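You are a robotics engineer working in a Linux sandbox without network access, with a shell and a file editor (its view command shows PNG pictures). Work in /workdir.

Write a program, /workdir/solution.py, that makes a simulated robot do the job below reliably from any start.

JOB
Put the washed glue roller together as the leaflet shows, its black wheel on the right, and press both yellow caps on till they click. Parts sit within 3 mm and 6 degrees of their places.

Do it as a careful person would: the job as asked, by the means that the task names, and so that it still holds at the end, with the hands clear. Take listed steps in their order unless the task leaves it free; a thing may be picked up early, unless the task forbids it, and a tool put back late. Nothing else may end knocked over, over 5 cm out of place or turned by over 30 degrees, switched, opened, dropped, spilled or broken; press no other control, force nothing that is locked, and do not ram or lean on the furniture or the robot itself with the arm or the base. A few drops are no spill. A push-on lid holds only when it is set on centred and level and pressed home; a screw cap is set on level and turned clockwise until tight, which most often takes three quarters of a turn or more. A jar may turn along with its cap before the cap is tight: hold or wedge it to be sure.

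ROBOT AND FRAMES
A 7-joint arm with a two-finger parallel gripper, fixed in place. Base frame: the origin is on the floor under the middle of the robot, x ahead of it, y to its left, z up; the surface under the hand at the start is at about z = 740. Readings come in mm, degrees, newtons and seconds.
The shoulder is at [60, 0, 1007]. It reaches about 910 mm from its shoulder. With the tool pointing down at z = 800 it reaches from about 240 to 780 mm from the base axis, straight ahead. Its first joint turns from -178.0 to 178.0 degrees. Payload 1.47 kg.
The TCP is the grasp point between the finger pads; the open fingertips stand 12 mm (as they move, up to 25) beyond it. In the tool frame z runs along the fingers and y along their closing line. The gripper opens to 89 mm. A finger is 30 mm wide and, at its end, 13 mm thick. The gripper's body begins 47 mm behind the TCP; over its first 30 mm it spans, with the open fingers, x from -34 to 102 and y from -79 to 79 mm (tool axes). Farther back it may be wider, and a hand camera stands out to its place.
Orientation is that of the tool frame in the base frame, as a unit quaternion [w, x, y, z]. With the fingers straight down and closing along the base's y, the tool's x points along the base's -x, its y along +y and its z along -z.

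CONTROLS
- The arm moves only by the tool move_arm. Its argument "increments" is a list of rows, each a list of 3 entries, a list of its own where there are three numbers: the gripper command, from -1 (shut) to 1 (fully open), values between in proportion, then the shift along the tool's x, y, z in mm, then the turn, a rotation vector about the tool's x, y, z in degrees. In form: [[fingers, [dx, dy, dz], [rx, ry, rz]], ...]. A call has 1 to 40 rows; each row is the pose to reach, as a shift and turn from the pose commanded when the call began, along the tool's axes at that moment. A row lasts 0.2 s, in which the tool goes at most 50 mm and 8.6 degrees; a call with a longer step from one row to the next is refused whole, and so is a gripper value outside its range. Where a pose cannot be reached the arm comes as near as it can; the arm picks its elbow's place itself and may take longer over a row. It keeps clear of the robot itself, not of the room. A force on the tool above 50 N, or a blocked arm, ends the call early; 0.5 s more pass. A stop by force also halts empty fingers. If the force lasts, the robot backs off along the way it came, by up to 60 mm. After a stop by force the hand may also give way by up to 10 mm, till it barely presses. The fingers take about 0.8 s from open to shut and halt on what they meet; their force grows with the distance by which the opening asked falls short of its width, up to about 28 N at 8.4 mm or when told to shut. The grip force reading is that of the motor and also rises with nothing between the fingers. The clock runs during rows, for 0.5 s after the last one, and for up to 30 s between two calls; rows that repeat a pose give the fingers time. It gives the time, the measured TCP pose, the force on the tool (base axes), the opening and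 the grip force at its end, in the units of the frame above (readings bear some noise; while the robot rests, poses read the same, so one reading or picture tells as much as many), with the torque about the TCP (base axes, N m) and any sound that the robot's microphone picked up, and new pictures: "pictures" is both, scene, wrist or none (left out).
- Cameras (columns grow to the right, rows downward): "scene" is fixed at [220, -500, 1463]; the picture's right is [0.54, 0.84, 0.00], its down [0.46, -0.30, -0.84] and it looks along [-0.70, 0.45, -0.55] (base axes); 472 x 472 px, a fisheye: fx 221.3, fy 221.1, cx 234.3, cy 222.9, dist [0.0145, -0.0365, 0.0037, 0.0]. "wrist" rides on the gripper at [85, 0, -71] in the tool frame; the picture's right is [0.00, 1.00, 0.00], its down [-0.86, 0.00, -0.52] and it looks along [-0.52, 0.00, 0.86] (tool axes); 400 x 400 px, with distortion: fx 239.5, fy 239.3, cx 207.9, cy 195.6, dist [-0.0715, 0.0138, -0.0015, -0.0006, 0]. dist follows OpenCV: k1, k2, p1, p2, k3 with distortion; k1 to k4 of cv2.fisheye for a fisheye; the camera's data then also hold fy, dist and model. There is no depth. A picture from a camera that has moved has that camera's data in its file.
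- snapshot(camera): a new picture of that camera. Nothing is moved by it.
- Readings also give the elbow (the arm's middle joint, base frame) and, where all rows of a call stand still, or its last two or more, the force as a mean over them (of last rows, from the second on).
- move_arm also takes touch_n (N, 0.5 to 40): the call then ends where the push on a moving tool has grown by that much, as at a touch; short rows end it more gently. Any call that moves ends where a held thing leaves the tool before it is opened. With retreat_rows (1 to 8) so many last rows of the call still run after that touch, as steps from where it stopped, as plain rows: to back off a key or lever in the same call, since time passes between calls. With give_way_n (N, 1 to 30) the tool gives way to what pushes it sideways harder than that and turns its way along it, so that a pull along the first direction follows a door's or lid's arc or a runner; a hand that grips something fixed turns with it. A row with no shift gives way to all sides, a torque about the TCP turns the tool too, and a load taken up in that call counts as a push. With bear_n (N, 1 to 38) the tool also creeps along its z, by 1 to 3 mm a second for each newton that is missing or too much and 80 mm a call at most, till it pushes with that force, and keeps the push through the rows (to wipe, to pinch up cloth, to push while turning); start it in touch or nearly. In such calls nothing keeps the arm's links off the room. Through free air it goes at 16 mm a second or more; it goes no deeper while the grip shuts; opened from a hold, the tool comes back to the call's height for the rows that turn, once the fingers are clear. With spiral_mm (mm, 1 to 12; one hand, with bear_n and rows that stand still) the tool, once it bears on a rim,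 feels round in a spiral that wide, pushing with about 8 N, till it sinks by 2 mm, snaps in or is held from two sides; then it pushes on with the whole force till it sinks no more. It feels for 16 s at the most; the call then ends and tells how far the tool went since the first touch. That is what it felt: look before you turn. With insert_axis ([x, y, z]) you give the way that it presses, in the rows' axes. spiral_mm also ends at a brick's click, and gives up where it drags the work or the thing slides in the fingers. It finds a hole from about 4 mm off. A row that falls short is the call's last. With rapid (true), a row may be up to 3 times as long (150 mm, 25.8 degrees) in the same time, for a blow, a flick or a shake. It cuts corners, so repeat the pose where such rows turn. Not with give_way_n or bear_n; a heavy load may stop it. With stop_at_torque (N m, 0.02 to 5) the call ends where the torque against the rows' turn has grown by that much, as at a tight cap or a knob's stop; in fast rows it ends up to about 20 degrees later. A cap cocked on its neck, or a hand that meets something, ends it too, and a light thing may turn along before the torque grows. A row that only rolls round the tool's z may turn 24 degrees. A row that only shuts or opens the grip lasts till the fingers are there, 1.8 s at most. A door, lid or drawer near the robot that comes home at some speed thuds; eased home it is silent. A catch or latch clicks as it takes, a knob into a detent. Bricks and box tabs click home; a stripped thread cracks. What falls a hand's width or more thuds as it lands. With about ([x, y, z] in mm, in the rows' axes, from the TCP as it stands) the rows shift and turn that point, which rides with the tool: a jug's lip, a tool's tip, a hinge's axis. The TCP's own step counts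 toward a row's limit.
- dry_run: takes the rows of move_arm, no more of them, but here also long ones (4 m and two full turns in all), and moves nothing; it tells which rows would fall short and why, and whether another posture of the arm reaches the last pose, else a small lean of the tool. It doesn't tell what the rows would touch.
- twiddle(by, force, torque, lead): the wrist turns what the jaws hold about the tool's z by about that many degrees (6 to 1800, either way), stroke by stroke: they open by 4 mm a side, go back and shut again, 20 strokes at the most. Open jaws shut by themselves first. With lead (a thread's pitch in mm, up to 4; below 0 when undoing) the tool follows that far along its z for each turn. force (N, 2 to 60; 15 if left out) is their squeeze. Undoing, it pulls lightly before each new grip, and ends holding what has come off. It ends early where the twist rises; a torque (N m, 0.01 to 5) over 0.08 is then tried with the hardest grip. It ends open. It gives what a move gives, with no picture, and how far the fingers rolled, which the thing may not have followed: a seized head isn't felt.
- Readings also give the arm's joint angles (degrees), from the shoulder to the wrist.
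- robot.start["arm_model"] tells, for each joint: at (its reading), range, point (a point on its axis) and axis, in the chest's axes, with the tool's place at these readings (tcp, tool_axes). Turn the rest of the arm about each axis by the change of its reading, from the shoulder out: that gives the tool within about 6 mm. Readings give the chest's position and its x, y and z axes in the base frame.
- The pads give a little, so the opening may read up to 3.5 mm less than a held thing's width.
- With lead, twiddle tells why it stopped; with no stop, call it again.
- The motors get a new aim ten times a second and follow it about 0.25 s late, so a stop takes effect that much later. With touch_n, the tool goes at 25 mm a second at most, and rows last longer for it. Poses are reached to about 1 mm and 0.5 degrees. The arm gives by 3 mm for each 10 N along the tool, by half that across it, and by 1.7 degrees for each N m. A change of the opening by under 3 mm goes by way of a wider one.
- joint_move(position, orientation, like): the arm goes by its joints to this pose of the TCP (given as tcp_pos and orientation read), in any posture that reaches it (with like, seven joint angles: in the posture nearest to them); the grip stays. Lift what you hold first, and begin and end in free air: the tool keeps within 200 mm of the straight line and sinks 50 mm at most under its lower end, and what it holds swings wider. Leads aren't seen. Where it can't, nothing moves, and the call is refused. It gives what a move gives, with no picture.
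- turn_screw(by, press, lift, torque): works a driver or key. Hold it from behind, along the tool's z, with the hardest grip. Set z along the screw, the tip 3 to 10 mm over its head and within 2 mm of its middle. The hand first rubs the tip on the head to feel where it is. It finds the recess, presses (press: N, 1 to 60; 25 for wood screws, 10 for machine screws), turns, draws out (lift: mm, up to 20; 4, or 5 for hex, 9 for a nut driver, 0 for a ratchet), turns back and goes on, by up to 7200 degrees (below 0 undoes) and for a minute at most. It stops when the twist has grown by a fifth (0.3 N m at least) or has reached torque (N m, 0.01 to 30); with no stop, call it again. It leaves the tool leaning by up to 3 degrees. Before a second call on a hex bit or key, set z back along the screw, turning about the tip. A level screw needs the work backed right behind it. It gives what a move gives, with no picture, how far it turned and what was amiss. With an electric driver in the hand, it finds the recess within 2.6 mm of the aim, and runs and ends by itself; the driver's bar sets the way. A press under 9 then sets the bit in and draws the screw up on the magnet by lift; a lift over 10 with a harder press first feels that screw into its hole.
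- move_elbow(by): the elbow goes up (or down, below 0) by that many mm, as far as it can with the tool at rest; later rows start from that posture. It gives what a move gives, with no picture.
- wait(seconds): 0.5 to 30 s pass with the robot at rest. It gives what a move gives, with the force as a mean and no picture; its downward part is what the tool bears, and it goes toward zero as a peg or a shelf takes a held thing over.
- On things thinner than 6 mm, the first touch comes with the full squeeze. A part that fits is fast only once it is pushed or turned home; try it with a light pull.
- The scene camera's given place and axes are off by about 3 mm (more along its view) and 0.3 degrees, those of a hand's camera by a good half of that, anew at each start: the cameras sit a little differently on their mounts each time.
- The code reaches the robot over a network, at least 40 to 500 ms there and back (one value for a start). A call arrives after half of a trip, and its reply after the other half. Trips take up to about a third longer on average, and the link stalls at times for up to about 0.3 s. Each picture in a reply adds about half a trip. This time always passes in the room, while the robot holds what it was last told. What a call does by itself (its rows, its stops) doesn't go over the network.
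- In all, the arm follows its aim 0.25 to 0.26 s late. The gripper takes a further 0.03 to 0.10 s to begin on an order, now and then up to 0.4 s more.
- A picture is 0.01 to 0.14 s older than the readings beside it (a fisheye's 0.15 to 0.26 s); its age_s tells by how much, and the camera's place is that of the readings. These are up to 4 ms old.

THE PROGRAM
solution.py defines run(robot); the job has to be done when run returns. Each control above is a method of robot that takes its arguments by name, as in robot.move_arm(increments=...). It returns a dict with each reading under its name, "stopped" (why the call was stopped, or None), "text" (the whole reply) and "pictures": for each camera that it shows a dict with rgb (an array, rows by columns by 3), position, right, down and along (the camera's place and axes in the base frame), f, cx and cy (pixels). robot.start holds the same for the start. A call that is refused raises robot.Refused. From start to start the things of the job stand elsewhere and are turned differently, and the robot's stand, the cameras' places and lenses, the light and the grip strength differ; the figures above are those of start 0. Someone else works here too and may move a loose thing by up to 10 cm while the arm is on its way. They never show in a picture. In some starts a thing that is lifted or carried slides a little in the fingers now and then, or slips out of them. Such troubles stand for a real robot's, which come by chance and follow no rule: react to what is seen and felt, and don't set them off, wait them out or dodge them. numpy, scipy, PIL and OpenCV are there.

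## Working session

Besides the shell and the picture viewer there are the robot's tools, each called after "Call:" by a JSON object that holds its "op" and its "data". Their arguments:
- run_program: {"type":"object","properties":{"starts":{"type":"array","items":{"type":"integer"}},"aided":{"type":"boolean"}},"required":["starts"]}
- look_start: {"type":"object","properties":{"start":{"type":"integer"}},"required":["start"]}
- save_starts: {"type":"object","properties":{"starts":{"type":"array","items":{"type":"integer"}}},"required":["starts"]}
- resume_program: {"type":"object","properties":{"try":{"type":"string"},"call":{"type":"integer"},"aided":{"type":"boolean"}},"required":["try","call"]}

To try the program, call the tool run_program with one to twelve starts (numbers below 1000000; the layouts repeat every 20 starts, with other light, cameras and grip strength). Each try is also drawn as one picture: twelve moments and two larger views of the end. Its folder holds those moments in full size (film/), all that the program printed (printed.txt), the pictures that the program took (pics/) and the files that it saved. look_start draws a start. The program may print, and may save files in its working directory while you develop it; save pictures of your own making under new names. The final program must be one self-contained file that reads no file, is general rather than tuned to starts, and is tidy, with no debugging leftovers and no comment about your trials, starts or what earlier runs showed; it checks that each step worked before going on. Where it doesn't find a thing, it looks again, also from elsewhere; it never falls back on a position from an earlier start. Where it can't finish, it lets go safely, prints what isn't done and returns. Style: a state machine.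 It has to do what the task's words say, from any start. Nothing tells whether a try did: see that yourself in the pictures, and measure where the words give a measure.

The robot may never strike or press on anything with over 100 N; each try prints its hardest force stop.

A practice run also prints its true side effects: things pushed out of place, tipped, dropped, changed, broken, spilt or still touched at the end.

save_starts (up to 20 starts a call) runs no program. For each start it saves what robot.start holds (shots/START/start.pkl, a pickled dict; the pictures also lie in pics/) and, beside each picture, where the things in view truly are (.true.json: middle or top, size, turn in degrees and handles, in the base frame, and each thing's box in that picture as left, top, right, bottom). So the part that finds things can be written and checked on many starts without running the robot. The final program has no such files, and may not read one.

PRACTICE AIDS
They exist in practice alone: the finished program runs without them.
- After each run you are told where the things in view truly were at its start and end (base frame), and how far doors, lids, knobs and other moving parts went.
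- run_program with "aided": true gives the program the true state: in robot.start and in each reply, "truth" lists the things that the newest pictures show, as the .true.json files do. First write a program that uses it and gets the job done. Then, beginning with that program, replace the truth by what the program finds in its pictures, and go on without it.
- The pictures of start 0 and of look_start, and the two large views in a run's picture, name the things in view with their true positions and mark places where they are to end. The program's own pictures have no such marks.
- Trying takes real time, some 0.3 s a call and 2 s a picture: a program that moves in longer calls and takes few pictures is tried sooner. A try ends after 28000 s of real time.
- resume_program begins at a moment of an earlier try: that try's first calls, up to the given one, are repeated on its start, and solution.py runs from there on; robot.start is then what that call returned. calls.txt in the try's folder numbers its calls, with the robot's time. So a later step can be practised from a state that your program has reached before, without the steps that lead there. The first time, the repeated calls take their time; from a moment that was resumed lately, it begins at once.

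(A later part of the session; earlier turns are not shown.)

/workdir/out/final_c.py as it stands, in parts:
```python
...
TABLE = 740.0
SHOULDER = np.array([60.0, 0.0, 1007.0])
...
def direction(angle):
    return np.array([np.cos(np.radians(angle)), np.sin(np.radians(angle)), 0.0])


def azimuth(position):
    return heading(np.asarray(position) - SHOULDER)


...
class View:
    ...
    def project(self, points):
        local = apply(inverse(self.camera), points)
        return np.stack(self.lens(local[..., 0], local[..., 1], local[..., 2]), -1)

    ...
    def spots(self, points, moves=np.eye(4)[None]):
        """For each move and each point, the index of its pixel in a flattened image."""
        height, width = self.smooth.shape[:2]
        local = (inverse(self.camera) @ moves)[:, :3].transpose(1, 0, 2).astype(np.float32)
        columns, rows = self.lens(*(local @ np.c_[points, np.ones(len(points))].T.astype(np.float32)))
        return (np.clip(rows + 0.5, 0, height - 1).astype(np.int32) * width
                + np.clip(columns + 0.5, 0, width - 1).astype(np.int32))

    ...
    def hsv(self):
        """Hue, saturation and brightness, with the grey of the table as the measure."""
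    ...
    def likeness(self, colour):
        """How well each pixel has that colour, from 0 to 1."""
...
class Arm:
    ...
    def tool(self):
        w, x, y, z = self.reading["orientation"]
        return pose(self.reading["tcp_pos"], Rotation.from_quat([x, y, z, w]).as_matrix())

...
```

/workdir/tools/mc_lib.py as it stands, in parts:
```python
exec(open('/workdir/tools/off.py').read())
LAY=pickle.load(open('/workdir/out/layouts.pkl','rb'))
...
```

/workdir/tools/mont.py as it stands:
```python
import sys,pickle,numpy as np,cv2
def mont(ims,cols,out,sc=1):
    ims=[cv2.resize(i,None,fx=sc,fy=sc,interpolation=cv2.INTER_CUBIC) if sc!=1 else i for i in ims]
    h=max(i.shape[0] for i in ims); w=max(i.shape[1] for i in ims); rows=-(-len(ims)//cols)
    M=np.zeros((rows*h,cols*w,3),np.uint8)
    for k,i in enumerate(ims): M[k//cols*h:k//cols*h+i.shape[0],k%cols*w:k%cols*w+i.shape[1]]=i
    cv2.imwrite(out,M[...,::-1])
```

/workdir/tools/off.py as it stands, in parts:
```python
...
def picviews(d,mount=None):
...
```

Call:
{"op": "run_program", "data": {"starts": [310,311,312,313,314,315,316,317,318,319]}}

```text
start 310: the program ran to its end; ended at 498 s after 285 calls; force stops 0; side effects: none; picture: runs/047_start310/film.png
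truly, at the start (base frame, mm): roller frame middle [285.0, 324.0, 793.0], turned 158.0 degrees; glue trough middle [92.0, 450.0, 754.0], turned 113.0 degrees; glue wiper middle [557.0, 218.0, 774.0], turned -45.0 degrees; brass roller middle [454.0, 102.0, 778.0], turned -45.0 degrees; rubber roller middle [505.0, 165.0, 774.0], turned -45.0 degrees; feed shelf middle [174.0, 556.0, 745.0], turned -161.0 degrees; bearing cap middle [317.0, 711.0, 750.0], turned -81.0 degrees; bearing cap middle [314.0, 504.0, 750.0], turned 27.0 degrees
truly, at the end (base frame, mm): roller frame middle [285.0, 324.0, 793.0], turned 158.0 degrees; glue trough middle [280.0, 312.0, 766.0], turned -21.0 degrees; glue wiper middle [270.0, 289.0, 814.0], turned -22.0 degrees; brass roller middle [272.0, 315.0, 796.0], turned 159.0 degrees; rubber roller middle [280.0, 312.0, 828.0], turned -21.0 degrees; feed shelf middle [300.0, 364.0, 811.0], turned 159.0 degrees; bearing cap middle [213.0, 338.0, 849.0], turned 158.0 degrees; bearing cap middle [347.0, 285.0, 849.0], turned -22.0 degrees; roller leaflet middle [513.0, 536.0, 873.0], turned -48.0 degrees
The glue roller is put together.

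start 311: the program ran to its end; ended at 589 s after 264 calls; force stops 0; side effects: none; picture: runs/047_start311/film.png
truly, at the start (base frame, mm): roller frame middle [359.0, 425.0, 793.0], turned 41.0 degrees; glue trough middle [177.0, 544.0, 754.0], turned -61.0 degrees; glue wiper middle [578.0, 308.0, 774.0], turned -48.0 degrees; brass roller middle [490.0, 208.0, 778.0], turned -45.0 degrees; rubber roller middle [540.0, 271.0, 774.0], turned -45.0 degrees; feed shelf middle [238.0, 670.0, 745.0], turned -115.0 degrees; bearing cap middle [384.0, 738.0, 750.0], turned -120.0 degrees; bearing cap middle [315.0, 557.0, 750.0], turned -127.0 degrees
truly, at the end (base frame, mm): roller frame middle [359.0, 425.0, 793.0], turned 41.0 degrees; glue trough middle [350.0, 435.0, 766.0], turned -139.0 degrees; glue wiper middle [334.0, 454.0, 814.0], turned 41.0 degrees; brass roller middle [357.0, 442.0, 796.0], turned 41.0 degrees; rubber roller middle [350.0, 436.0, 828.0], turned 41.0 degrees; feed shelf middle [387.0, 393.0, 811.0], turned -139.0 degrees; bearing cap middle [404.0, 483.0, 849.0], turned -139.0 degrees; bearing cap middle [296.0, 388.0, 849.0], turned -140.0 degrees; roller leaflet middle [611.0, 590.0, 873.0], turned -40.0 degrees
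The glue roller is put together.

start 312: the program ran to its end; ended at 551 s after 317 calls; force stops 0; side effects: none; picture: runs/047_start312/film.png
truly, at the start (base frame, mm): roller frame middle [437.0, 76.0, 793.0], turned -34.0 degrees; glue trough middle [332.0, 374.0, 754.0], turned -48.0 degrees; glue wiper middle [498.0, -140.0, 774.0], turned -90.0 degrees; brass roller middle [344.0, -149.0, 778.0], turned -90.0 degrees; rubber roller middle [424.0, -140.0, 774.0], turned -90.0 degrees; feed shelf middle [480.0, 369.0, 745.0], turned 75.0 degrees; bearing cap middle [688.0, 289.0, 750.0], turned 104.0 degrees; bearing cap middle [502.0, 241.0, 750.0], turned 176.0 degrees; roller leaflet middle [679.0, -39.0, 873.0], turned -85.0 degrees
truly, at the end (base frame, mm): roller frame middle [437.0, 76.0, 793.0], turned -34.0 degrees; glue trough middle [444.0, 88.0, 766.0], turned -34.0 degrees; glue wiper middle [458.0, 108.0, 814.0], turned -34.0 degrees; brass roller middle [452.0, 82.0, 796.0], turned -34.0 degrees; rubber roller middle [445.0, 88.0, 828.0], turned -34.0 degrees; feed shelf middle [412.0, 42.0, 811.0], turned -35.0 degrees; bearing cap middle [504.0, 47.0, 849.0], turned 145.0 degrees; bearing cap middle [385.0, 128.0, 849.0], turned 145.0 degrees; roller leaflet middle [679.0, -39.0, 873.0], turned -85.0 degrees
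trough: it slipped out of the fingers
trough: it slipped out of the fingers
right cap: it is not where it was
The glue roller is put together.

start 313: the program ran to its end; ended at 481 s after 289 calls; force stops 0; side effects: none; picture: runs/047_start313/film.png
truly, at the start (base frame, mm): roller frame middle [367.0, 424.0, 793.0], turned -168.0 degrees; glue trough middle [134.0, 529.0, 754.0], turned 82.0 degrees; glue wiper middle [593.0, 324.0, 774.0], turned -45.0 degrees; brass roller middle [490.0, 208.0, 778.0], turned -45.0 degrees; rubber roller middle [540.0, 271.0, 774.0], turned -45.0 degrees; feed shelf middle [313.0, 684.0, 745.0], turned 32.0 degrees; bearing cap middle [168.0, 692.0, 750.0], turned -99.0 degrees; bearing cap middle [378.0, 639.0, 750.0], turned -137.0 degrees
truly, at the end (base frame, mm): roller frame middle [367.0, 424.0, 793.0], turned -168.0 degrees; glue trough middle [370.0, 411.0, 766.0], turned 13.0 degrees; glue wiper middle [375.0, 387.0, 814.0], turned 12.0 degrees; brass roller middle [361.0, 409.0, 796.0], turned -168.0 degrees; rubber roller middle [370.0, 411.0, 828.0], turned 12.0 degrees; feed shelf middle [357.0, 465.0, 811.0], turned 12.0 degrees; bearing cap middle [440.0, 426.0, 849.0], turned -167.0 degrees; bearing cap middle [299.0, 395.0, 849.0], turned -167.0 degrees; roller leaflet middle [670.0, 541.0, 873.0], turned -37.0 degrees
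right cap: it is not where it was
The glue roller is put together.

start 314: the program ran to its end; ended at 556 s after 282 calls; force stops 0; side effects: none; picture: runs/047_start314/film.png
truly, at the start (base frame, mm): roller frame middle [343.0, 376.0, 793.0], turned 146.0 degrees; glue trough middle [274.0, 581.0, 754.0], turned -44.0 degrees; glue wiper middle [593.0, 324.0, 774.0], turned -45.0 degrees; brass roller middle [490.0, 208.0, 778.0], turned -45.0 degrees; rubber roller middle [540.0, 271.0, 774.0], turned -45.0 degrees; feed shelf middle [404.0, 581.0, 745.0], turned -38.0 degrees; bearing cap middle [267.0, 709.0, 750.0], turned 104.0 degrees; bearing cap middle [347.0, 662.0, 750.0], turned -57.0 degrees
truly, at the end (base frame, mm): roller frame middle [343.0, 376.0, 793.0], turned 146.0 degrees; glue trough middle [336.0, 364.0, 766.0], turned 146.0 degrees; glue wiper middle [322.0, 345.0, 814.0], turned -34.0 degrees; brass roller middle [328.0, 370.0, 796.0], turned 146.0 degrees; rubber roller middle [336.0, 365.0, 828.0], turned -34.0 degrees; feed shelf middle [367.0, 412.0, 811.0], turned 147.0 degrees; bearing cap middle [276.0, 405.0, 849.0], turned 146.0 degrees; bearing cap middle [395.0, 325.0, 849.0], turned -34.0 degrees; roller leaflet middle [522.0, 688.0, 873.0], turned -45.0 degrees
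The glue roller is put together.

start 315: the program ran to its end; ended at 557 s after 294 calls; force stops 0; side effects: none; picture: runs/047_start315/film.png
truly, at the start (base frame, mm): roller frame middle [256.0, 442.0, 793.0], turned -49.0 degrees; glue trough middle [42.0, 580.0, 754.0], turned 136.0 degrees; glue wiper middle [522.0, 324.0, 774.0], turned -45.0 degrees; brass roller middle [419.0, 208.0, 778.0], turned -45.0 degrees; rubber roller middle [469.0, 271.0, 774.0], turned -45.0 degrees; feed shelf middle [137.0, 615.0, 745.0], turned -30.0 degrees; bearing cap middle [188.0, 753.0, 750.0], turned -11.0 degrees; bearing cap middle [270.0, 602.0, 750.0], turned -45.0 degrees
truly, at the end (base frame, mm): roller frame middle [256.0, 442.0, 793.0], turned -49.0 degrees; glue trough middle [267.0, 448.0, 766.0], turned 131.0 degrees; glue wiper middle [285.0, 466.0, 814.0], turned -49.0 degrees; brass roller middle [273.0, 443.0, 796.0], turned -49.0 degrees; rubber roller middle [268.0, 450.0, 828.0], turned 131.0 degrees; feed shelf middle [225.0, 414.0, 811.0], turned -49.0 degrees; bearing cap middle [314.0, 396.0, 849.0], turned -49.0 degrees; bearing cap middle [220.0, 505.0, 849.0], turned -49.0 degrees
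rubber roller: it slipped out of the fingers
The glue roller is put together.

start 316: the program ran to its end; ended at 744 s after 341 calls; force stops 0; side effects: none; picture: runs/047_start316/film.png
truly, at the start (base frame, mm): roller frame middle [251.0, 364.0, 793.0], turned 57.0 degrees; glue trough middle [112.0, 511.0, 754.0], turned 173.0 degrees; glue wiper middle [486.0, 288.0, 774.0], turned -45.0 degrees; brass roller middle [384.0, 173.0, 778.0], turned -45.0 degrees; rubber roller middle [434.0, 236.0, 774.0], turned -45.0 degrees; feed shelf middle [12.0, 600.0, 745.0], turned -166.0 degrees; bearing cap middle [223.0, 553.0, 750.0], turned -131.0 degrees; bearing cap middle [278.0, 545.0, 750.0], turned 116.0 degrees; roller leaflet middle [409.0, 680.0, 873.0], turned -63.0 degrees
truly, at the end (base frame, mm): roller frame middle [251.0, 364.0, 793.0], turned 57.0 degrees; glue trough middle [240.0, 372.0, 766.0], turned -123.0 degrees; glue wiper middle [219.0, 385.0, 814.0], turned 57.0 degrees; brass roller middle [244.0, 380.0, 796.0], turned 57.0 degrees; rubber roller middle [239.0, 372.0, 828.0], turned 58.0 degrees; feed shelf middle [287.0, 341.0, 811.0], turned 58.0 degrees; bearing cap middle [278.0, 432.0, 849.0], turned 58.0 degrees; bearing cap middle [201.0, 311.0, 849.0], turned -122.0 degrees
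rubber roller: it slipped out of the fingers
shelf: it slipped out of the fingers
The glue roller is put together.

start 317: the program ran to its end; ended at 525 s after 281 calls; force stops 0; side effects: none; picture: runs/047_start317/film.png
truly, at the start (base frame, mm): roller frame middle [303.0, 412.0, 793.0], turned -6.0 degrees; glue trough middle [148.0, 522.0, 754.0], turned 39.0 degrees; glue wiper middle [522.0, 324.0, 774.0], turned -45.0 degrees; brass roller middle [419.0, 208.0, 778.0], turned -45.0 degrees; rubber roller middle [469.0, 271.0, 774.0], turned -45.0 degrees; feed shelf middle [73.0, 626.0, 745.0], turned -7.0 degrees; bearing cap middle [224.0, 647.0, 750.0], turned -92.0 degrees; bearing cap middle [270.0, 619.0, 750.0], turned 177.0 degrees
truly, at the end (base frame, mm): roller frame middle [303.0, 412.0, 793.0], turned -6.0 degrees; glue trough middle [303.0, 426.0, 766.0], turned -6.0 degrees; glue wiper middle [306.0, 450.0, 814.0], turned -6.0 degrees; brass roller middle [313.0, 424.0, 796.0], turned -6.0 degrees; rubber roller middle [304.0, 425.0, 828.0], turned -5.0 degrees; feed shelf middle [299.0, 369.0, 811.0], turned 175.0 degrees; bearing cap middle [232.0, 432.0, 849.0], turned -5.0 degrees; bearing cap middle [376.0, 418.0, 849.0], turned 175.0 degrees; roller leaflet middle [525.0, 593.0, 873.0], turned -46.0 degrees
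trough: it is not where it was
The glue roller is put together.

start 318: the program ran to its end; ended at 507 s after 265 calls; force stops 0; side effects: none; picture: runs/047_start318/film.png
truly, at the start (base frame, mm): roller frame middle [407.0, 120.0, 793.0], turned -13.0 degrees; glue trough middle [327.0, 352.0, 754.0], turned -65.0 degrees; glue wiper middle [498.0, -90.0, 774.0], turned -90.0 degrees; brass roller middle [344.0, -99.0, 778.0], turned -90.0 degrees; rubber roller middle [424.0, -90.0, 774.0], turned -90.0 degrees; feed shelf middle [470.0, 304.0, 745.0], turned 89.0 degrees; bearing cap middle [459.0, 445.0, 750.0], turned 116.0 degrees; bearing cap middle [533.0, 337.0, 750.0], turned 71.0 degrees
truly, at the end (base frame, mm): roller frame middle [407.0, 120.0, 793.0], turned -13.0 degrees; glue trough middle [410.0, 133.0, 766.0], turned 167.0 degrees; glue wiper middle [416.0, 157.0, 814.0], turned -13.0 degrees; brass roller middle [420.0, 131.0, 796.0], turned -13.0 degrees; rubber roller middle [410.0, 133.0, 828.0], turned -13.0 degrees; feed shelf middle [398.0, 78.0, 811.0], turned -13.0 degrees; bearing cap middle [480.0, 117.0, 849.0], turned 167.0 degrees; bearing cap middle [340.0, 150.0, 849.0], turned 167.0 degrees; roller leaflet middle [717.0, 208.0, 873.0], turned -102.0 degrees
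The glue roller is put together.

start 319: the program ran to its end; ended at 68 s after 49 calls; force stops 0; side effects: none; picture: runs/047_start319/film.png
truly, at the start (base frame, mm): roller frame middle [258.0, 352.0, 793.0], turned -112.0 degrees; glue trough middle [-13.0, 523.0, 754.0], turned 168.0 degrees; glue wiper middle [473.0, 281.0, 774.0], turned -48.0 degrees; brass roller middle [384.0, 173.0, 778.0], turned -45.0 degrees; rubber roller middle [434.0, 236.0, 774.0], turned -45.0 degrees; feed shelf middle [66.0, 606.0, 745.0], turned -52.0 degrees; bearing cap middle [159.0, 609.0, 750.0], turned -72.0 degrees; bearing cap middle [203.0, 583.0, 750.0], turned 90.0 degrees; roller leaflet middle [458.0, 608.0, 873.0], turned -38.0 degrees
truly, at the end (base frame, mm): roller frame middle [258.0, 352.0, 793.0], turned -112.0 degrees; glue trough middle [-13.0, 523.0, 754.0], turned 168.0 degrees; glue wiper middle [473.0, 281.0, 774.0], turned -48.0 degrees; brass roller middle [384.0, 173.0, 778.0], turned -45.0 degrees; rubber roller middle [434.0, 236.0, 774.0], turned -45.0 degrees; feed shelf middle [66.0, 606.0, 745.0], turned -52.0 degrees; bearing cap middle [159.0, 609.0, 750.0], turned -72.0 degrees; bearing cap middle [203.0, 583.0, 750.0], turned 90.0 degrees
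trough: the frame is not to be seen
trough: the frame is not to be seen
trough: the frame is not to be seen
trough: the frame is not to be seen
trough: the frame is not to be seen
trough: the frame is not to be seen
trough: the frame is not to be seen
trough: the frame is not to be seen
trough: the frame is not to be seen
trough: the frame is not to be seen
trough: the frame is not to be seen
trough: the frame is not to be seen
Not done: trough, wiper, brass roller, rubber roller, right cap, left cap, shelf
```

```bash
cd /workdir && ls runs/047_start319/pics | head -40; cat runs/047_start319/calls.txt | head -20; cat src/30_vision.py
```

```text
000_scene.json
000_scene.png
000_wrist.json
000_wrist.png
005_wrist.json
005_wrist.png
010_wrist.json
010_wrist.png
015_wrist.json
015_wrist.png
020_wrist.json
020_wrist.png
024_wrist.json
024_wrist.png
029_wrist.json
029_wrist.png
034_wrist.json
034_wrist.png
039_wrist.json
039_wrist.png
044_wrist.json
044_wrist.png
049_wrist.json
049_wrist.png
053_wrist.json
053_wrist.png
058_wrist.json
058_wrist.png
1 1.4 s move_arm
2 2.9 s move_arm
3 6.8 s move_arm
4 7.2 s snapshot
5 9.0 s move_arm
6 10.5 s move_arm
7 12.1 s move_arm
8 12.5 s snapshot
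9 14.2 s move_arm
10 15.8 s move_arm
11 17.3 s move_arm
12 17.7 s snapshot
13 19.5 s move_arm
14 21.0 s move_arm
15 23.0 s move_arm
16 23.4 s snapshot
17 25.1 s move_arm
18 26.6 s move_arm
19 28.2 s move_arm
20 28.6 s snapshot


# ---------------------------------------------------------------- seeing

CAMERA_IN_TOOL = shift(85.3, 0, -70.8) @ turn(y=-31.2) @ turn(z=90)
COLOURS = {     # hue and its spread, range of saturation, range of brightness
    "red": ((2, 13), (0.24, 2), (0.12, 9)),
    "yellow": ((46, 11), (0.5, 2), (0.35, 9)),
    "brass": ((46, 12), (0.45, 2), (0.12, 9)),
    "beech": ((34, 9), (0.22, 0.62), (0.6, 9)),
    "oak": ((26, 9), (0.27, 0.7), (0.5, 9)),
    "blue": ((222, 35), (0.15, 2), (0.12, 9)),
    "black": ((0, 200), (-1, 0.33), (-1, 0.68)),
    "grey": ((0, 200), (-1, 0.2), (0.5, 9)),
    "white": ((0, 200), (-1, 0.22), (1.28, 9)),
    "table": ((0, 200), (-1, 0.11), (0.5, 9)),
}

# Edge points in the base frame and as pixels, their normals in the picture, and on which side of
# them (1 or -1) the thing's colour lies where they are on its outline against the background.
Edges = collections.namedtuple("Edges", "points pixels normals sides")


class View:
    """A wrist picture with the pose of the camera that took it."""

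    def __init__(self, picture, tcp_position, opening, mount, load=None):
        self.data = picture
        self.smooth = cv2.GaussianBlur(picture["rgb"].astype(np.float32), (0, 0), 0.6)
        axes = Rotation.from_matrix(np.c_[picture["right"], picture["down"], picture["along"]]).as_matrix()
        self.tool = pose(picture["position"], axes) @ inverse(CAMERA_IN_TOOL)
        self.tool[:3, 3] = (self.tool[:3, 3] + tcp_position) / 2
        self.mount = mount      # shared estimate of how the camera really sits on the hand
        self.jitter = np.zeros(6)
        self.riders = [Thing(gripper_shape(round(opening), as_seen=True), np.eye(4))] + [load] * bool(load)
        self.maps = {}

    @property
    def camera(self):
        return self.tool @ twist(self.jitter) @ CAMERA_IN_TOOL @ twist(self.mount)

    def project(self, points):
        local = apply(inverse(self.camera), points)
        return np.stack(self.lens(local[..., 0], local[..., 1], local[..., 2]), -1)

    def lens(self, right, down, along):
        k1, k2, p1, p2, k3 = map(float, self.data["dist"])
        along = np.maximum(along, 1.0)
        x, y = np.clip(right / along, -1.5, 1.5), np.clip(down / along, -1.5, 1.5)
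        r = x * x + y * y
        gain = 1 + r * (k1 + r * (k2 + r * k3)) + 2 * (p1 * y + p2 * x)
        return (self.data["f"] * (x * gain + p2 * r) + self.data["cx"],
                self.data["fy"] * (y * gain + p1 * r) + self.data["cy"])

    def rays(self, pixels):
        d = self.data
        matrix = np.array([[d["f"], 0, d["cx"]], [0, d["fy"], d["cy"]], [0, 0, 1.0]])
        flat = cv2.undistortPoints(np.reshape(pixels, (-1, 1, 2)).astype(float), matrix, np.array(d["dist"], float))
        return np.c_[flat[:, 0], np.ones(len(flat))] @ self.camera[:3, :3].T

    def spots(self, points, moves=np.eye(4)[None]):
        """For each move and each point, the index of its pixel in a flattened image."""
        height, width = self.smooth.shape[:2]
        local = (inverse(self.camera) @ moves)[:, :3].transpose(1, 0, 2).astype(np.float32)
        columns, rows = self.lens(*(local @ np.c_[points, np.ones(len(points))].T.astype(np.float32)))
        return (np.clip(rows + 0.5, 0, height - 1).astype(np.int32) * width
                + np.clip(columns + 0.5, 0, width - 1).astype(np.int32))

    def field_past(self, things):
        """1 where the picture shows the room past the things and the hand, else 0."""
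        height, width = self.smooth.shape[:2]
        pixels = np.stack(np.meshgrid(np.arange(2, width, 4), np.arange(2, height, 4)), -1).reshape(-1, 2)
        field = self.shows(self.camera[:3, 3] + 2000 * self.rays(pixels), pixels, things).reshape(height // 4, -1)
        return cv2.resize(field.astype(np.float32), (width, height), interpolation=cv2.INTER_NEAREST)

    def open_field(self):
        return self.field_past([])

    def hsv(self):
        """Hue, saturation and brightness, with the grey of the table as the measure."""
        rgb = self.smooth.reshape(-1, 3)
        top = rgb.max(1)
        grey = rgb[(np.ptp(rgb, axis=1) < 0.17 * top) & (top > 65) & (top < 250)]
        grey = np.vstack([grey, np.full((300, 3), 130.0)])
        warmth = grey[:, 0] / grey[:, 2]
        grey = grey[warmth <= np.percentile(warmth, 45)]
        tint = np.median(grey / grey.mean(1, keepdims=True), 0) * np.percentile(grey.mean(1), 45)
        return cv2.cvtColor((self.smooth / tint).astype(np.float32), cv2.COLOR_RGB2HSV)

    def likeness(self, colour):
        """How well each pixel has that colour, from 0 to 1."""
        def within(value, low, high, soft):
            return np.clip(np.minimum(value - low, high - value) / soft + 0.5, 0, 1)

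        if colour not in self.maps:
            (hue, spread), saturation, brightness = COLOURS[colour]
            h, s, v = np.moveaxis(self.hsv, 2, 0)
            self.maps[colour] = (within(wrap(h - hue), -spread, spread, 4) * within(s, *saturation, 0.08)
                                 * within(v, *brightness, 0.15) * self.open_field).astype(np.float32)
        return self.maps[colour]

    def edginess(self, reach):
        """For eight directions, how clear a colour step lies within so many pixels."""
        if reach not in self.maps:
            dx, dy = (cv2.Sobel(self.smooth, cv2.CV_32F, *order, scale=1 / 8) for order in ((1, 0), (0, 1)))
            slopes = [norm(dx * n[0] + dy * n[1]) for n in map(direction, np.arange(8) * 22.5)]
            layers = []
            for k, slope in enumerate(slopes):
                step = np.maximum(slope - 1.5 * slopes[k - 4] - 1, 0).astype(np.float32)
                step = step / (step + 5) * cv2.erode(self.open_field, np.ones((5, 5)))
                discs = [cv2.getStructuringElement(cv2.MORPH_ELLIPSE, (2 * r + 1,) * 2) for r in (reach, reach // 2)]
                layers.append(sum(cv2.dilate(step, disc) for disc in discs) / 2)
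            self.maps[reach] = np.array(layers)
        return self.maps[reach]

    def shows(self, points, pixels, others=()):
        """Which points lie in the picture, clear of the hand and of the other things."""
        height, width = self.smooth.shape[:2]
        clear = ((pixels > 4) & (pixels < (width - 5, 0.865 * height))).all(1)
        eye = self.camera[:3, 3]
        for rider in self.riders:
            clear &= ~Thing(rider.shape, self.tool @ twist(self.jitter) @ rider.pose).hides(eye, points, 1.2)
        for other in others:
            clear &= ~other.hides(eye, points, 0.4)
        return clear

    def edges_of(self, thing, others=()):
        """The points of the thing's edges that are in sight."""
        camera, back = self.camera, inverse(thing.pose)
        eye = apply(back, camera[:3, 3])
        local, tangents = thing.shape.outline(eye)
        keep = ~thing.shape.hides(eye, local)
        points, ahead = apply(thing.pose, local[keep]), apply(thing.pose, (local + 0.2 * tangents)[keep])
        pixels = self.project(points)
        along = self.project(ahead) - pixels
        keep = self.shows(points, pixels, others) & (norm(along) > 10 / norm(points - camera[:3, 3]))
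        points, pixels, normals = points[keep], pixels[keep], unit(along[keep])[:, ::-1] * (1, -1)
        ends = (apply(back, points + aside * normals @ camera[:3, :2].T) for aside in (1.2, -1.2))
        plus, minus = (thing.shape.hides(eye, eye + 4 * (end - eye), 0, coloured=True) for end in ends)
        return Edges(points, pixels, normals, 1.0 * plus - minus)

    def gradients(self, edges):
        """How many pixels each edge point goes along its normal for a mm along x, y and z."""
        return np.stack([((self.project(edges.points + 0.01 * e) - edges.pixels) * edges.normals).sum(1) / 0.01
                         for e in (X, Y, Z)], 1)

    def steps_across(self, edges, colour, span):
        """Offsets along the edges' normals, the colour step at each, and how well its sides suit the edge."""
        offsets = np.arange(-span - 2, span + 2.01, 0.5)

        def profile(image, aside):
            spots = edges.pixels + aside * edges.normals[:, ::-1] * (-1, 1)
            spots = spots[:, None] + offsets[:, None] * edges.normals[:, None]
            return cv2.remap(image, spots.astype(np.float32), None, cv2.INTER_CUBIC, borderMode=cv2.BORDER_REPLICATE)

        rgb = sum(profile(self.smooth, aside) for aside in (-1, 0, 1)) / 3
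        tint = np.clip(profile(self.likeness(colour), 0), 0, 1)
        plus, minus, sides = tint[:, 8:], tint[:, :-8], edges.sides[:, None]
        inside, outside = np.where(sides > 0, plus, minus), np.where(sides > 0, minus, plus)
        suiting = np.where(sides == 0, 0.7, (0.3 + 0.7 * inside) * (1 - 0.3 * outside))
        return offsets[4:-4], norm(rgb[:, 5:-3] - rgb[:, 3:-5]), suiting

    def nearest_edges(self, edges, colour, span):
        """Along each normal, the offset to the likeliest colour step, its strength and how well it suits."""
        offsets, slope, suiting = self.steps_across(edges, colour, span + 0.5)
        inner, offsets, suiting = slope[:, 1:-1], offsets[1:-1], suiting[:, 1:-1]
        peaks = (inner >= slope[:, :-2]) & (inner > slope[:, 2:])
        merit = peaks * np.minimum(inner, 20 + 0.3 * inner) * suiting * np.exp(-(offsets / span) ** 2)
        best, rows = merit.argmax(1), np.arange(len(merit))
        a, b, c = (slope[rows, best + k] for k in range(3))
        found = merit.max(1) > 0
        return offsets[best] + found * 0.25 * (a - c) / np.minimum(a - 2 * b + c, -1e-6), found * b, suiting[rows, best]


def levers(gradients, arms):
    return np.c_[gradients, np.radians(np.cross(arms, gradients))]


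SCATTER = np.random.default_rng(0).uniform(-1, 1, (4000, 6)).astype(np.float32)


def align(thing, views, others, span):
    """Of many poses within the thing's slack and so many pixels, take the one whose edges fit best."""
    axes = block_diag(thing.slack_axes, thing.slack_axes)
    rows, merits = [np.zeros((0, 6))], []
    for view in views:
        edges = view.edges_of(thing, others)
        if len(edges.points) > 2:
            _, slope, suiting = view.steps_across(edges, thing.shape.colour, span + 3)
            peaks = slope * (slope >= cv2.dilate(slope, np.ones((1, 3))))
            merits.append(suiting * peaks ** 2 / (peaks ** 2 + 60))
            rows.append(levers(view.gradients(edges), edges.points - thing.position) @ axes)
    if not merits:
        return
    rows, merits = np.vstack(rows), np.vstack(merits)
    limits = np.minimum(2 * np.array(thing.slack), span / np.maximum(np.percentile(np.abs(rows), 97, axis=0), 1e-6))
    rows, width = (2 * rows * limits).astype(np.float32), merits.shape[1]
    best, starts = np.zeros((1, 6), np.float32), width * np.arange(len(rows), dtype=np.int32)
    for spread, blur in ((1, 3), (0.35, 2), (0.15, 1.5), (0.06, 1.5)):
        field = np.max([np.roll(merits, k, 1) * np.exp(-0.5 * (k / blur) ** 2) for k in range(-6, 7)], 0)
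        field[:, :3] = field[:, -3:] = 0
        tries = np.vstack([best, best[np.arange(len(SCATTER)) % len(best)] + spread * SCATTER])
        columns = (np.clip(few @ rows.T + width / 2, 0, width - 1) for few in np.array_split(tries, 32))
        scores = np.concatenate([field.take(c.astype(np.int32) + starts).mean(1) for c in columns])
        scores *= 1 - 0.01 * ((tries * limits / thing.slack) ** 2).sum(1)
        best = tries[np.argsort(-scores)[:int(1 + 60 * spread)]]
    thing.move(axes @ (best[0] * limits))


def fit(things, views, others=(), spans=(2.5, 2, 1.5, 1.5), calibrate=False, first=None):
    """Move the things until their edges lie on those of the pictures, within their slack from the first poses.

    With several views each one's pose may give by its reading noise; with calibrate, the
    camera's mount is estimated too.
    """
    first = first or [thing.pose for thing in things]
    jitter = (0.45, 0.45, 0.45, 0.07, 0.07, 0.07) if len(views) > 1 else (1e-3,) * 6
    mount = (2, 2, 2, 0.25, 0.25, 0.25) if calibrate else (1e-3,) * 6
    stiffness = 1 / np.concatenate([t.slack for t in things] + [jitter] * len(views) + [mount]).astype(float) ** 2
    axes = block_diag(*[t.slack_axes for t in things for _ in range(2)], np.eye(6 * len(views) + 6))
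    prior = axes * stiffness @ axes.T
    for span in spans:
        moved = [np.r_[t.position - p[:3, 3], untwist(t.pose @ inverse(p))[3:]] for t, p in zip(things, first)]
        state = np.concatenate(moved + [v.jitter * (len(views) > 1) for v in views] + [views[0].mount * calibrate])
        normal, pull = prior.copy(), -prior @ state
        for i, thing in enumerate(things):
            found, counted, clear, thing.seen = np.zeros(2), np.array([1e-9, 4]), 0, 0
            for j, view in enumerate(views):
                edges = view.edges_of(thing, [t for t in (*things, *others) if t is not thing])
                if len(edges.points) < 3:
                    continue
                offsets, strength, suiting = view.nearest_edges(edges, thing.shape.colour, span)
                weights = suiting * np.clip((strength - 2.5) / 10, 0, 1) / (1 + (offsets / (0.35 * span)) ** 2) ** 2
                rarest = np.linalg.eigh(edges.normals.T @ edges.normals)[1][:, 0]
                counts = np.array([np.ones(len(offsets)), (edges.normals @ rarest) ** 2])
                found += counts @ (np.clip((strength - 2) / 4, 0, 1) * (np.abs(offsets) < 0.9))
                counted += counts.sum(1)
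                clear += np.sum(suiting * strength / (strength + 10) * np.exp(-offsets ** 2))
                thing.seen += len(offsets)
                gradients = view.gradients(edges)
                rows = np.zeros((len(offsets), len(prior)))
                rows[:, 6 * i:6 * i + 6] = levers(gradients, edges.points - thing.position)
                for column, seat in ((6 * (len(things) + j), view.tool), (len(prior) - 6, view.camera)):
                    rows[:, column:column + 6] = -levers(gradients @ seat[:3, :3], apply(inverse(seat), edges.points))
                normal += rows.T @ (rows * weights[:, None])
                pull += rows.T @ (weights * offsets)
            (thing.support, thing.crosswise), thing.clarity = found / counted, clear / max(thing.seen, 1)
        steps = np.linalg.solve(normal, pull).reshape(-1, 6)
        for thing, step in zip(things, steps):
            thing.move(step)
        if len(views) > 1:
            for view, step in zip(views, steps[len(things):]):
                view.jitter = view.jitter + step
        if calibrate:
            views[0].mount += steps[-1]
```

View /workdir/runs/047_start319/film.png

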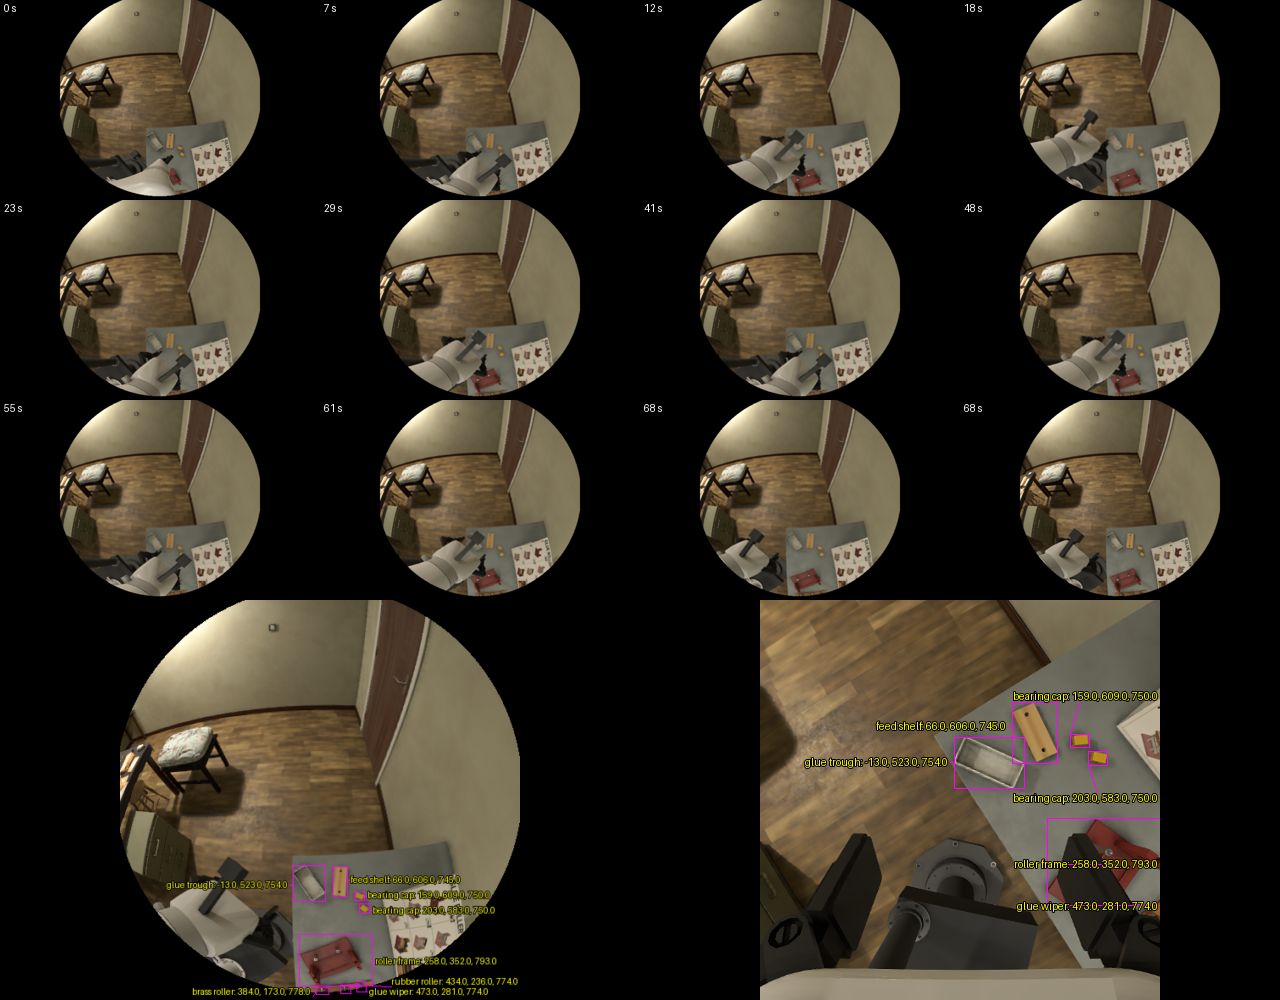

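```bash
cd /workdir && cat tools/off.py | head -80; cat src/40_search.py
```

```text
# offline loader: exec src + dev
import glob,sys,pickle,time
sys.path.insert(0,'/workdir/tools')
for f in sorted(glob.glob('/workdir/src/[1-8]*.py')): exec(compile(open(f).read(),f,'exec'))
np.set_printoptions(precision=2,suppress=True,linewidth=170)
from mont import mont
SHAPES={'roller frame':(FRAME,shift(0,14,-53)),'glue trough':(TROUGH,shift()),'glue wiper':(WIPER,shift()),'brass roller':(BRASS,shift(x=-9)),'rubber roller':(RUBBER,shift()),'feed shelf':(SHELF,shift()),'bearing cap':(CAP,shift())}
def load(tag):
    L=pickle.load(open(glob.glob(f'/workdir/runs/*{tag}/log.pkl')[-1],'rb')); m=np.zeros(6)
    return [View(l['pic'],l['tcp'],l['opening'],m) for l in L],L
def alltruth(L):
    out={}
    for l in L:
        for t in l.get('truth') or []:
            k=[k for k in out if k[0]==t['name'] and norm(np.array(k[1])-t['centre'])<5]
            if not k: out[(t['name'],tuple(t['centre']))]=t
    return list(out.values())
def truths(tr,name):
    return [Thing(SHAPES[name][0],shift(*t['centre'])@turn(z=t['yaw'])@SHAPES[name][1]) for t in tr if t['name']==name]
def draw(v,things,sc=2,others=(),col=(0,255,0)):
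    im=cv2.resize(v.data['rgb'],None,fx=sc,fy=sc,interpolation=cv2.INTER_CUBIC)
    for t in things:
        _,px,_,_=v.edges_of(t,[o for o in (*things,*others) if o is not t])
        for p in np.round((px+.5)*sc-.5).astype(int): im[p[1],p[0]]=col
    return im[:int(355*sc)]
BY={s.colour:s for s in (FRAME,RACK,LEAFLET,TROUGH,WIPER,CAP,SHELF,BRASS,RUBBER)}
def loadrun(tag): return pickle.load(open(sorted(glob.glob(f'/workdir/runs/*{tag}*/log.pkl'))[-1],'rb'))
def mkview(l): return View(l['pic'],l['tcp'],l['opening'],l['mount'].copy())
def known(l): return [Thing(BY[c],p) for c,p in l['things']]
def bigdraw(v,things,sc,others=(),col=(255,0,0)):
    im=cv2.resize(v.data['rgb'],None,fx=sc,fy=sc,interpolation=cv2.INTER_CUBIC)
    for t in things:
        _,px,_,_=v.edges_of(t,[o for o in (*things,*others) if o is not t])
        for p in np.round((px+.5)*sc-.5).astype(int): cv2.circle(im,(int(p[0]),int(p[1])),int(sc>=3),col,-1)
    return im[:int(355*sc)]
def picviews(d,mount=None):
    import json
    out={}; mount=np.zeros(6) if mount is None else mount
    for f in sorted(glob.glob(d+'/pics/*wrist.png')):
        j=json.load(open(f[:-3]+'json')); j['rgb']=cv2.imread(f)[:,:,::-1].copy()
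        ax=Rotation.from_matrix(np.c_[j['right'],j['down'],j['along']]).as_matrix()
        out[int(f[-13:-10])]=View(j,(pose(j['position'],ax)@inverse(CAMERA_IN_TOOL))[:3,3],89,mount)
    return out


# ---------------------------------------------------------------- searching

def thinned(points, count):
    return np.linspace(0, len(points) - 1, min(count, len(points))).astype(int)


def tolerance(shape):
    """How coarsely a shape may be searched for."""
    return 12.0 if shape is LEAFLET else 3.0


def colour_marks(thing, view, others, edges):
    """Visible points with the colour they should have: on the thing, on its mark, and round it."""
    camera, shape, gap = view.camera, thing.shape, 2 * tolerance(thing.shape)
    eye = camera[:3, 3]
    marks = []
    for colour, local in ((shape.colour, shape.patches), ("black", shape.black_patches)):
        points = apply(thing.pose, local)
        points = points[~thing.hides(eye, points, -0.3) & view.shows(points, view.project(points), others)]
        marks.append((points[thinned(points, 30)], view.likeness(colour)))
    points, _, normals, _ = edges
    keep = thinned(points, 40)
    aside = gap * normals[keep] @ camera[:3, :2].T
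    halo = np.vstack([points[keep] + aside, points[keep] - aside])
    if shape.colour == "grey":
        around = np.maximum(view.likeness("grey"), view.likeness("red"))
    else:
        around = view.open_field - view.likeness(shape.colour)
    return marks + [(halo[~thing.hides(eye, eye + 3 * (halo - eye), 0.6 * gap)], around)]


def agreement(thing, views, others, moves=np.eye(4)[None]):
    """How well edges and colours agree with the thing after each of the moves (in the base frame)."""
    sums, counts = np.zeros((2, 4, len(moves)))
    for view in views:
        edges = points, _, normals, _ = view.edges_of(thing, others)
        if len(points) < 8:
            continue
        keep = thinned(points, 70)
        layers = np.round(np.degrees(np.arctan2(normals[keep, 1], normals[keep, 0])) / 22.5).astype(int) % 8
        reach = tolerance(thing.shape) * view.data["f"] / norm(thing.position - view.camera[:3, 3])
        outline = points[keep], view.edginess(int(np.clip(round(reach), 1, 7)))
        for k, (marks, image) in enumerate([outline] + colour_marks(thing, view, others, edges)):
            spots = view.spots(marks, moves)
            counts[k] += view.open_field.take(spots).sum(1)
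            sums[k] += image.take(spots + (0 if k else layers * view.open_field.size)).sum(1)
    edge, inner = sums[0] / (counts[0] + 12), sums[1] / (counts[1] + 1)
    if thing.shape.rolls:       # a barrel shines, and shows its colour less purely
        inner = np.minimum(1.45 * inner, 1)
    black, halo = (sums[2:] + 1) / (counts[2:] + 1)
    return edge, (0.05 + 0.95 * inner) * (0.4 + 0.6 * black) * (0.2 + 0.8 * halo)


def credit(thing, views, others):
    """How sure it is that a fitted thing is there, from 0 to 1."""
    return thing.support * thing.seen / (thing.seen + 8) * agreement(thing, views, others)[1][0]


def refit(thing, views, others, slack=None, span=10):
    """A copy of the thing, fitted to the views from up to so many pixels off, with its credit."""
    copy = Thing(thing.shape, thing.pose, slack or thing.slack, thing.slack_axes)
    align(copy, views, others, span)
    fit([copy], views, others, first=[thing.pose])
    copy.credit = credit(copy, views, others)
    return copy


def settle(thing, views, others, slack=Thing.ON_TABLE):
    """A loose part fitted to the views. It is taken to lie another way only where that fits clearly better."""
    best = refit(thing, views, others, slack)
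    askew = refit(best, views, others, Thing.FREE)
    before, after = (apply(levelled(thing.shape, t.pose), thing.shape.shell) for t in (best, askew))
    if askew.clarity > 1.1 * best.clarity and norm(after - before).max() > (3.5 if best.sure else 2):
        best = askew
    return best


def seam_shows(cap, views, others):
    """Whether the upper face of a cap that lies on its side has the dark line where its leg begins."""
    across = np.copysign(9.6, cap.pose[2, 0])
    lines = apply(cap.pose, [[(across, y, z) for y in np.linspace(-10, 10, 15)] for z in np.arange(-5, 1.1, 0.5)])
    dips = []
    for view in views:
        pixels = view.project(lines)
        if view.shows(lines[6], pixels[6], others).all():
            light = np.log(1 + cv2.remap(view.smooth, pixels.astype(np.float32), None, cv2.INTER_LINEAR).sum(2)).mean(1)
            dips.append(((light[:-8] + light[8:]) / 2 - light[4:-4]).max())
    return bool(dips) and np.median(dips) > 0.02


def right_way_up(thing, views, others):
    """Of the poses that give a fitted thing much the same outline, the one that the views bear out."""
    def merit(rival):
        if rival.shape is CAP and abs(rival.pose[2, 0]) > 0.7:
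            return rival.evidence * (2 if seam_shows(rival, views, others) else 0.5)
        return rival.evidence * (1 + 0.04 * rival.pose[2, 2])

    rivals = [refit(Thing(thing.shape, thing.pose @ other), views, others, (1, 1, 0.5, 0.5, 0.5, 2), span=3)
              for other in [np.eye(4)] + thing.shape.lookalikes]
    return max(rivals, key=merit)


def overlaps(thing, others):
    """Whether a thing would stand well inside one of the others, or is one of them seen again."""
    if any(other.shape is thing.shape and norm(other.position - thing.position) < 14 for other in others):
        return True
    points = apply(thing.pose, thing.shape.shell)
    samples = np.array_split(points[np.random.default_rng(0).permutation(len(points))], 6)
    return any(max(other.shape.clearance(apply(inverse(other.pose), sample), 1.0) for sample in samples)
               < -0.8 * tolerance(other.shape) for other in others)


def best_views(position, views, others, count):
    """The views that show most of what lies round a place, the sharpest first."""
    ring = position + np.array([radius * direction(a) for a in range(0, 360, 45) for radius in (20, 60)])
    merits = [view.shows(ring, view.project(ring), others).mean() / norm(position - view.camera[:3, 3])
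              for view in views]
    return [views[i] for i in np.argsort(merits)[::-1][:count] if merits[i] >= 0.3 * max(merits)]


CELL = 6.0
GRID = np.stack(np.meshgrid(np.arange(-300, 1100, CELL), np.arange(-700, 1100, CELL), [TABLE]), -1)[:, :, 0]


def from_above(views, images, height=0.0, others=(), region=np.ones(GRID.shape[:2], bool)):
    """The mean of the views' images, laid out on a region of the grid at that height over the table."""
    points = GRID[region] + height * Z
    total, shown = np.zeros(len(points)), np.zeros(len(points))
    for view, image in zip(views, images):
        spots = view.spots(points)[0]
        field = view.open_field.take(spots) > 0
        for other in others:
            field[field] = ~other.hides(view.camera[:3, 3], points[field], 1.0)
        total += image.take(spots) * field
        shown += field
    result = np.zeros(region.shape, np.float32)
    result[region] = total / np.maximum(shown, 1)
    return result


def table_top(views):
    """Which cells of the grid lie on the table: the rectangle round the large grey stretches."""
    grey = from_above(views, [view.likeness("table") for view in views]) > 0.7
    reach = norm((GRID - SHOULDER)[..., :2])
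    grey = cv2.morphologyEx((grey & (reach > 260)).astype(np.uint8), cv2.MORPH_OPEN, np.ones((7, 7)))
    contours, _ = cv2.findContours(grey, cv2.RETR_EXTERNAL, cv2.CHAIN_APPROX_SIMPLE)
    if contours:
        largest = max(map(cv2.contourArea, contours))
        box = cv2.minAreaRect(np.vstack([c for c in contours if cv2.contourArea(c) > 0.2 * largest]))
        cv2.fillConvexPoly(grey, np.round(cv2.boxPoints(box)).astype(np.int32), 2)
    return (grey == 2) & (reach < 950)


def traces(shape, view, others):
    """The pixels that may show the shape. Grey counts only at an edge, or where it covers something else."""
    unexplained = view.field_past([thing for thing in others if thing.shape in (LEAFLET, shape)])
    image = view.likeness(shape.colour) * cv2.erode(unexplained, np.ones((13, 13)))
    if shape.colour == "grey":
        covering = 1 - view.field_past([thing for thing in others if thing.shape in PLATES])
        image = cv2.erode(image, np.ones((5, 5))) * np.maximum(view.edginess(1).max(0), covering)
    return cv2.dilate(image, np.ones((3, 3)))


def likely_places(shape, views, others, region, heights, count):
    """Places over a region of the grid where the shape's colour gathers, the likeliest first."""
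    images = [traces(shape, view, others) for view in views]
    size = min(shape.radius, 150) / CELL
    shares = np.array([cv2.GaussianBlur(share, (0, 0), 0.4 * size) - 0.7 * cv2.GaussianBlur(share, (0, 0), 1.2 * size)
                       for share in (from_above(views, images, height, others, region) for height in heights)])
    places = []
    while len(places) < count and shares.max() > 0.005:
        level, *cell = np.unravel_index(shares.argmax(), shares.shape)
        place = GRID[tuple(cell)]
        places.append(place + heights[level] * Z)
        shares[:, norm(GRID - place) < max(0.45 * shape.radius, 20)] = 0
    return places


def floor_under(place, things):
    """The height of the table at a place, or of the base plate that stands there."""
    plates = [PLATES[thing.shape] for thing in things if thing.shape in PLATES
              and thing.shape.clearance(apply(inverse(thing.pose), [(*place[:2], TABLE + 2)]), 1.0) < 0]
    return TABLE + max(plates, default=0)


def guesses_at(shape, start, views, others, rises=(0,)):
    """The best poses, each with a score, among those shifted from the start and turned about the vertical."""
    step = 1.3 * tolerance(shape)
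    count = min(3 + shape.radius // (2 * step), 11)
    offsets = step * np.arange(-count, count + 1)
    moves = np.array([shift(x, y, z) for x in offsets for y in offsets for z in rises])
    middle = apply(start, shape.patches).mean(0) * (1, 1, 0)
    symmetric = any((start @ twin @ inverse(start))[2, 2] > 0.99 for twin in shape.twins[1:])
    yaws = np.arange(0, 180 if symmetric else 360, min(15.0, np.degrees(2.6 * tolerance(shape) / shape.radius)))
    if shape is LEAFLET:
        yaws = azimuth(middle) - 90 + yaws[yaws < 130] - 65
    guesses = []
    for yaw in yaws:
        at = shift(*middle) @ turn(z=yaw) @ shift(*-middle) @ start
        scores = np.multiply(*agreement(Thing(shape, at), views[:2], others, moves))
        guesses.append((scores.max(), moves[scores.argmax()] @ at))
    peaks = [g for k, g in enumerate(guesses) if g[0] >= max(guesses[k - 1][0], guesses[(k + 1) % len(guesses)][0])]
    return sorted(peaks, key=lambda guess: -guess[0])[:2]


def most_credible(things, others):
    possible = [thing for thing in things if thing.crosswise > 0.15 and not overlaps(thing, others)]
    return max(possible, key=credit_of, default=None)


def credit_of(thing):
    return thing.credit if thing else 0.0


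def search(shape, views, others, region, rests=None):
    """The most credible thing of that shape that lies on the floor of a region of the grid, or None."""
    best = None
    height = apply(shape.rests[0], shape.patches)[:, 2].mean()
    places = likely_places(shape, views, others, region, [height, height + 14], 6)  # on the table or a base plate
    rests = rests or shape.rests
    for place, rest in [*itertools.product(places[:3], rests), *itertools.product(places[3:], rests[:2])]:
        near, middle = best_views(place, views, others, 3), apply(rest, shape.patches).mean(0)
        start = shift(*(place - middle)[:2], floor_under(place, others)) @ rest
        found = [refit(Thing(shape, at), near, others, span=4 + tolerance(shape))
                 for _, at in guesses_at(shape, start, near, others)]
        best = max(best, most_credible(found, others), key=credit_of)
        if credit_of(best) > (0.55 if rest is rests[-1] else 0.75) and best.sure:
            break
    return best


def attitudes(shape):
    """Turns that tip a shape every way, about 25 degrees apart; of those that look the same, one."""
    if shape.rolls:
        return [turn(y=pitch) for pitch in ((0, 20, 40, -20, -40) if len(shape.twins) == 1 else (0, 20, 40))]
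    kept = []
    for x, y in itertools.product(np.arange(0, 360, 22.5), np.arange(-90, 91, 22.5)):
        tipped = turn(y=y) @ turn(x=x)
        if all((other @ twin)[2, :3] @ tipped[2, :3] < 0.94 for other in kept for twin in shape.twins):
            kept.append(tipped)
    return kept


def search_askew(shape, views, others, region):
    """The same for a thing that leans on others or lies on top of them."""
    found = []
    for place in likely_places(shape, views, others, region, range(10, 131, 15), 2):
        near, guesses = best_views(place, views, others, 4), []
        for attitude in attitudes(shape):
            start = shift(*place - apply(attitude, shape.patches).mean(0)) @ attitude
            guesses += guesses_at(shape, start, near, others, (-10, 0, 10))
        for _, at in sorted(guesses, key=lambda guess: -guess[0])[:8]:
            found.append(refit(refit(Thing(shape, at), near, others, Thing.FREE, span=12), near, others))
        if any(thing.sure for thing in found):
            break
    return most_credible(found, others)
```

```bash
cd /workdir && export OMP_NUM_THREADS=1 OPENBLAS_NUM_THREADS=1 && cat > /tmp/a.py <<'E'
exec(open('/workdir/tools/off.py').read())
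V=picviews('runs/047_start319')
rows=[]
for k in (0,5,10,15):
    v=V[k]
    foot=np.r_[SHOULDER[:2],TABLE]
    a=v.data['rgb'].copy()
    ang=azimuth(v.tool[:3,3])
    for side in (1,-1):
        strip = foot + np.arange(350, 750, 10)[:, None] * direction(ang+17*side)
        print(k,round(ang),side,v.likeness('table').take(v.spots(strip)).mean())
        for p in v.project(strip): cv2.circle(a,(int(p[0]),int(p[1])),1,(0,255,0),-1)
    rows.append(np.vstack([a]+[np.repeat((v.likeness(c)*255).astype(np.uint8)[...,None],3,2) for c in ('table','red')]))
    print(v.hsv[120,300],v.smooth[120,300])
cv2.imwrite('out/f319.png',np.hstack(rows)[:,:,::-1])
E
python3 /tmp/a.py
```

```text
0 84 1 0.0
0 84 -1 0.0
[33.19  0.53  1.27] [164.49 125.5   77.23]
5 84 1 0.0
5 84 -1 0.0
[29.54  0.59  1.  ] [129.88  90.97  53.25]
10 93 1 0.0
10 93 -1 0.0
[40.63  0.21  0.91] [117.81 109.64  92.5 ]
15 102 1 0.0
15 102 -1 0.0
[39.17  0.21  0.91] [117.78 109.03  92.58]
```

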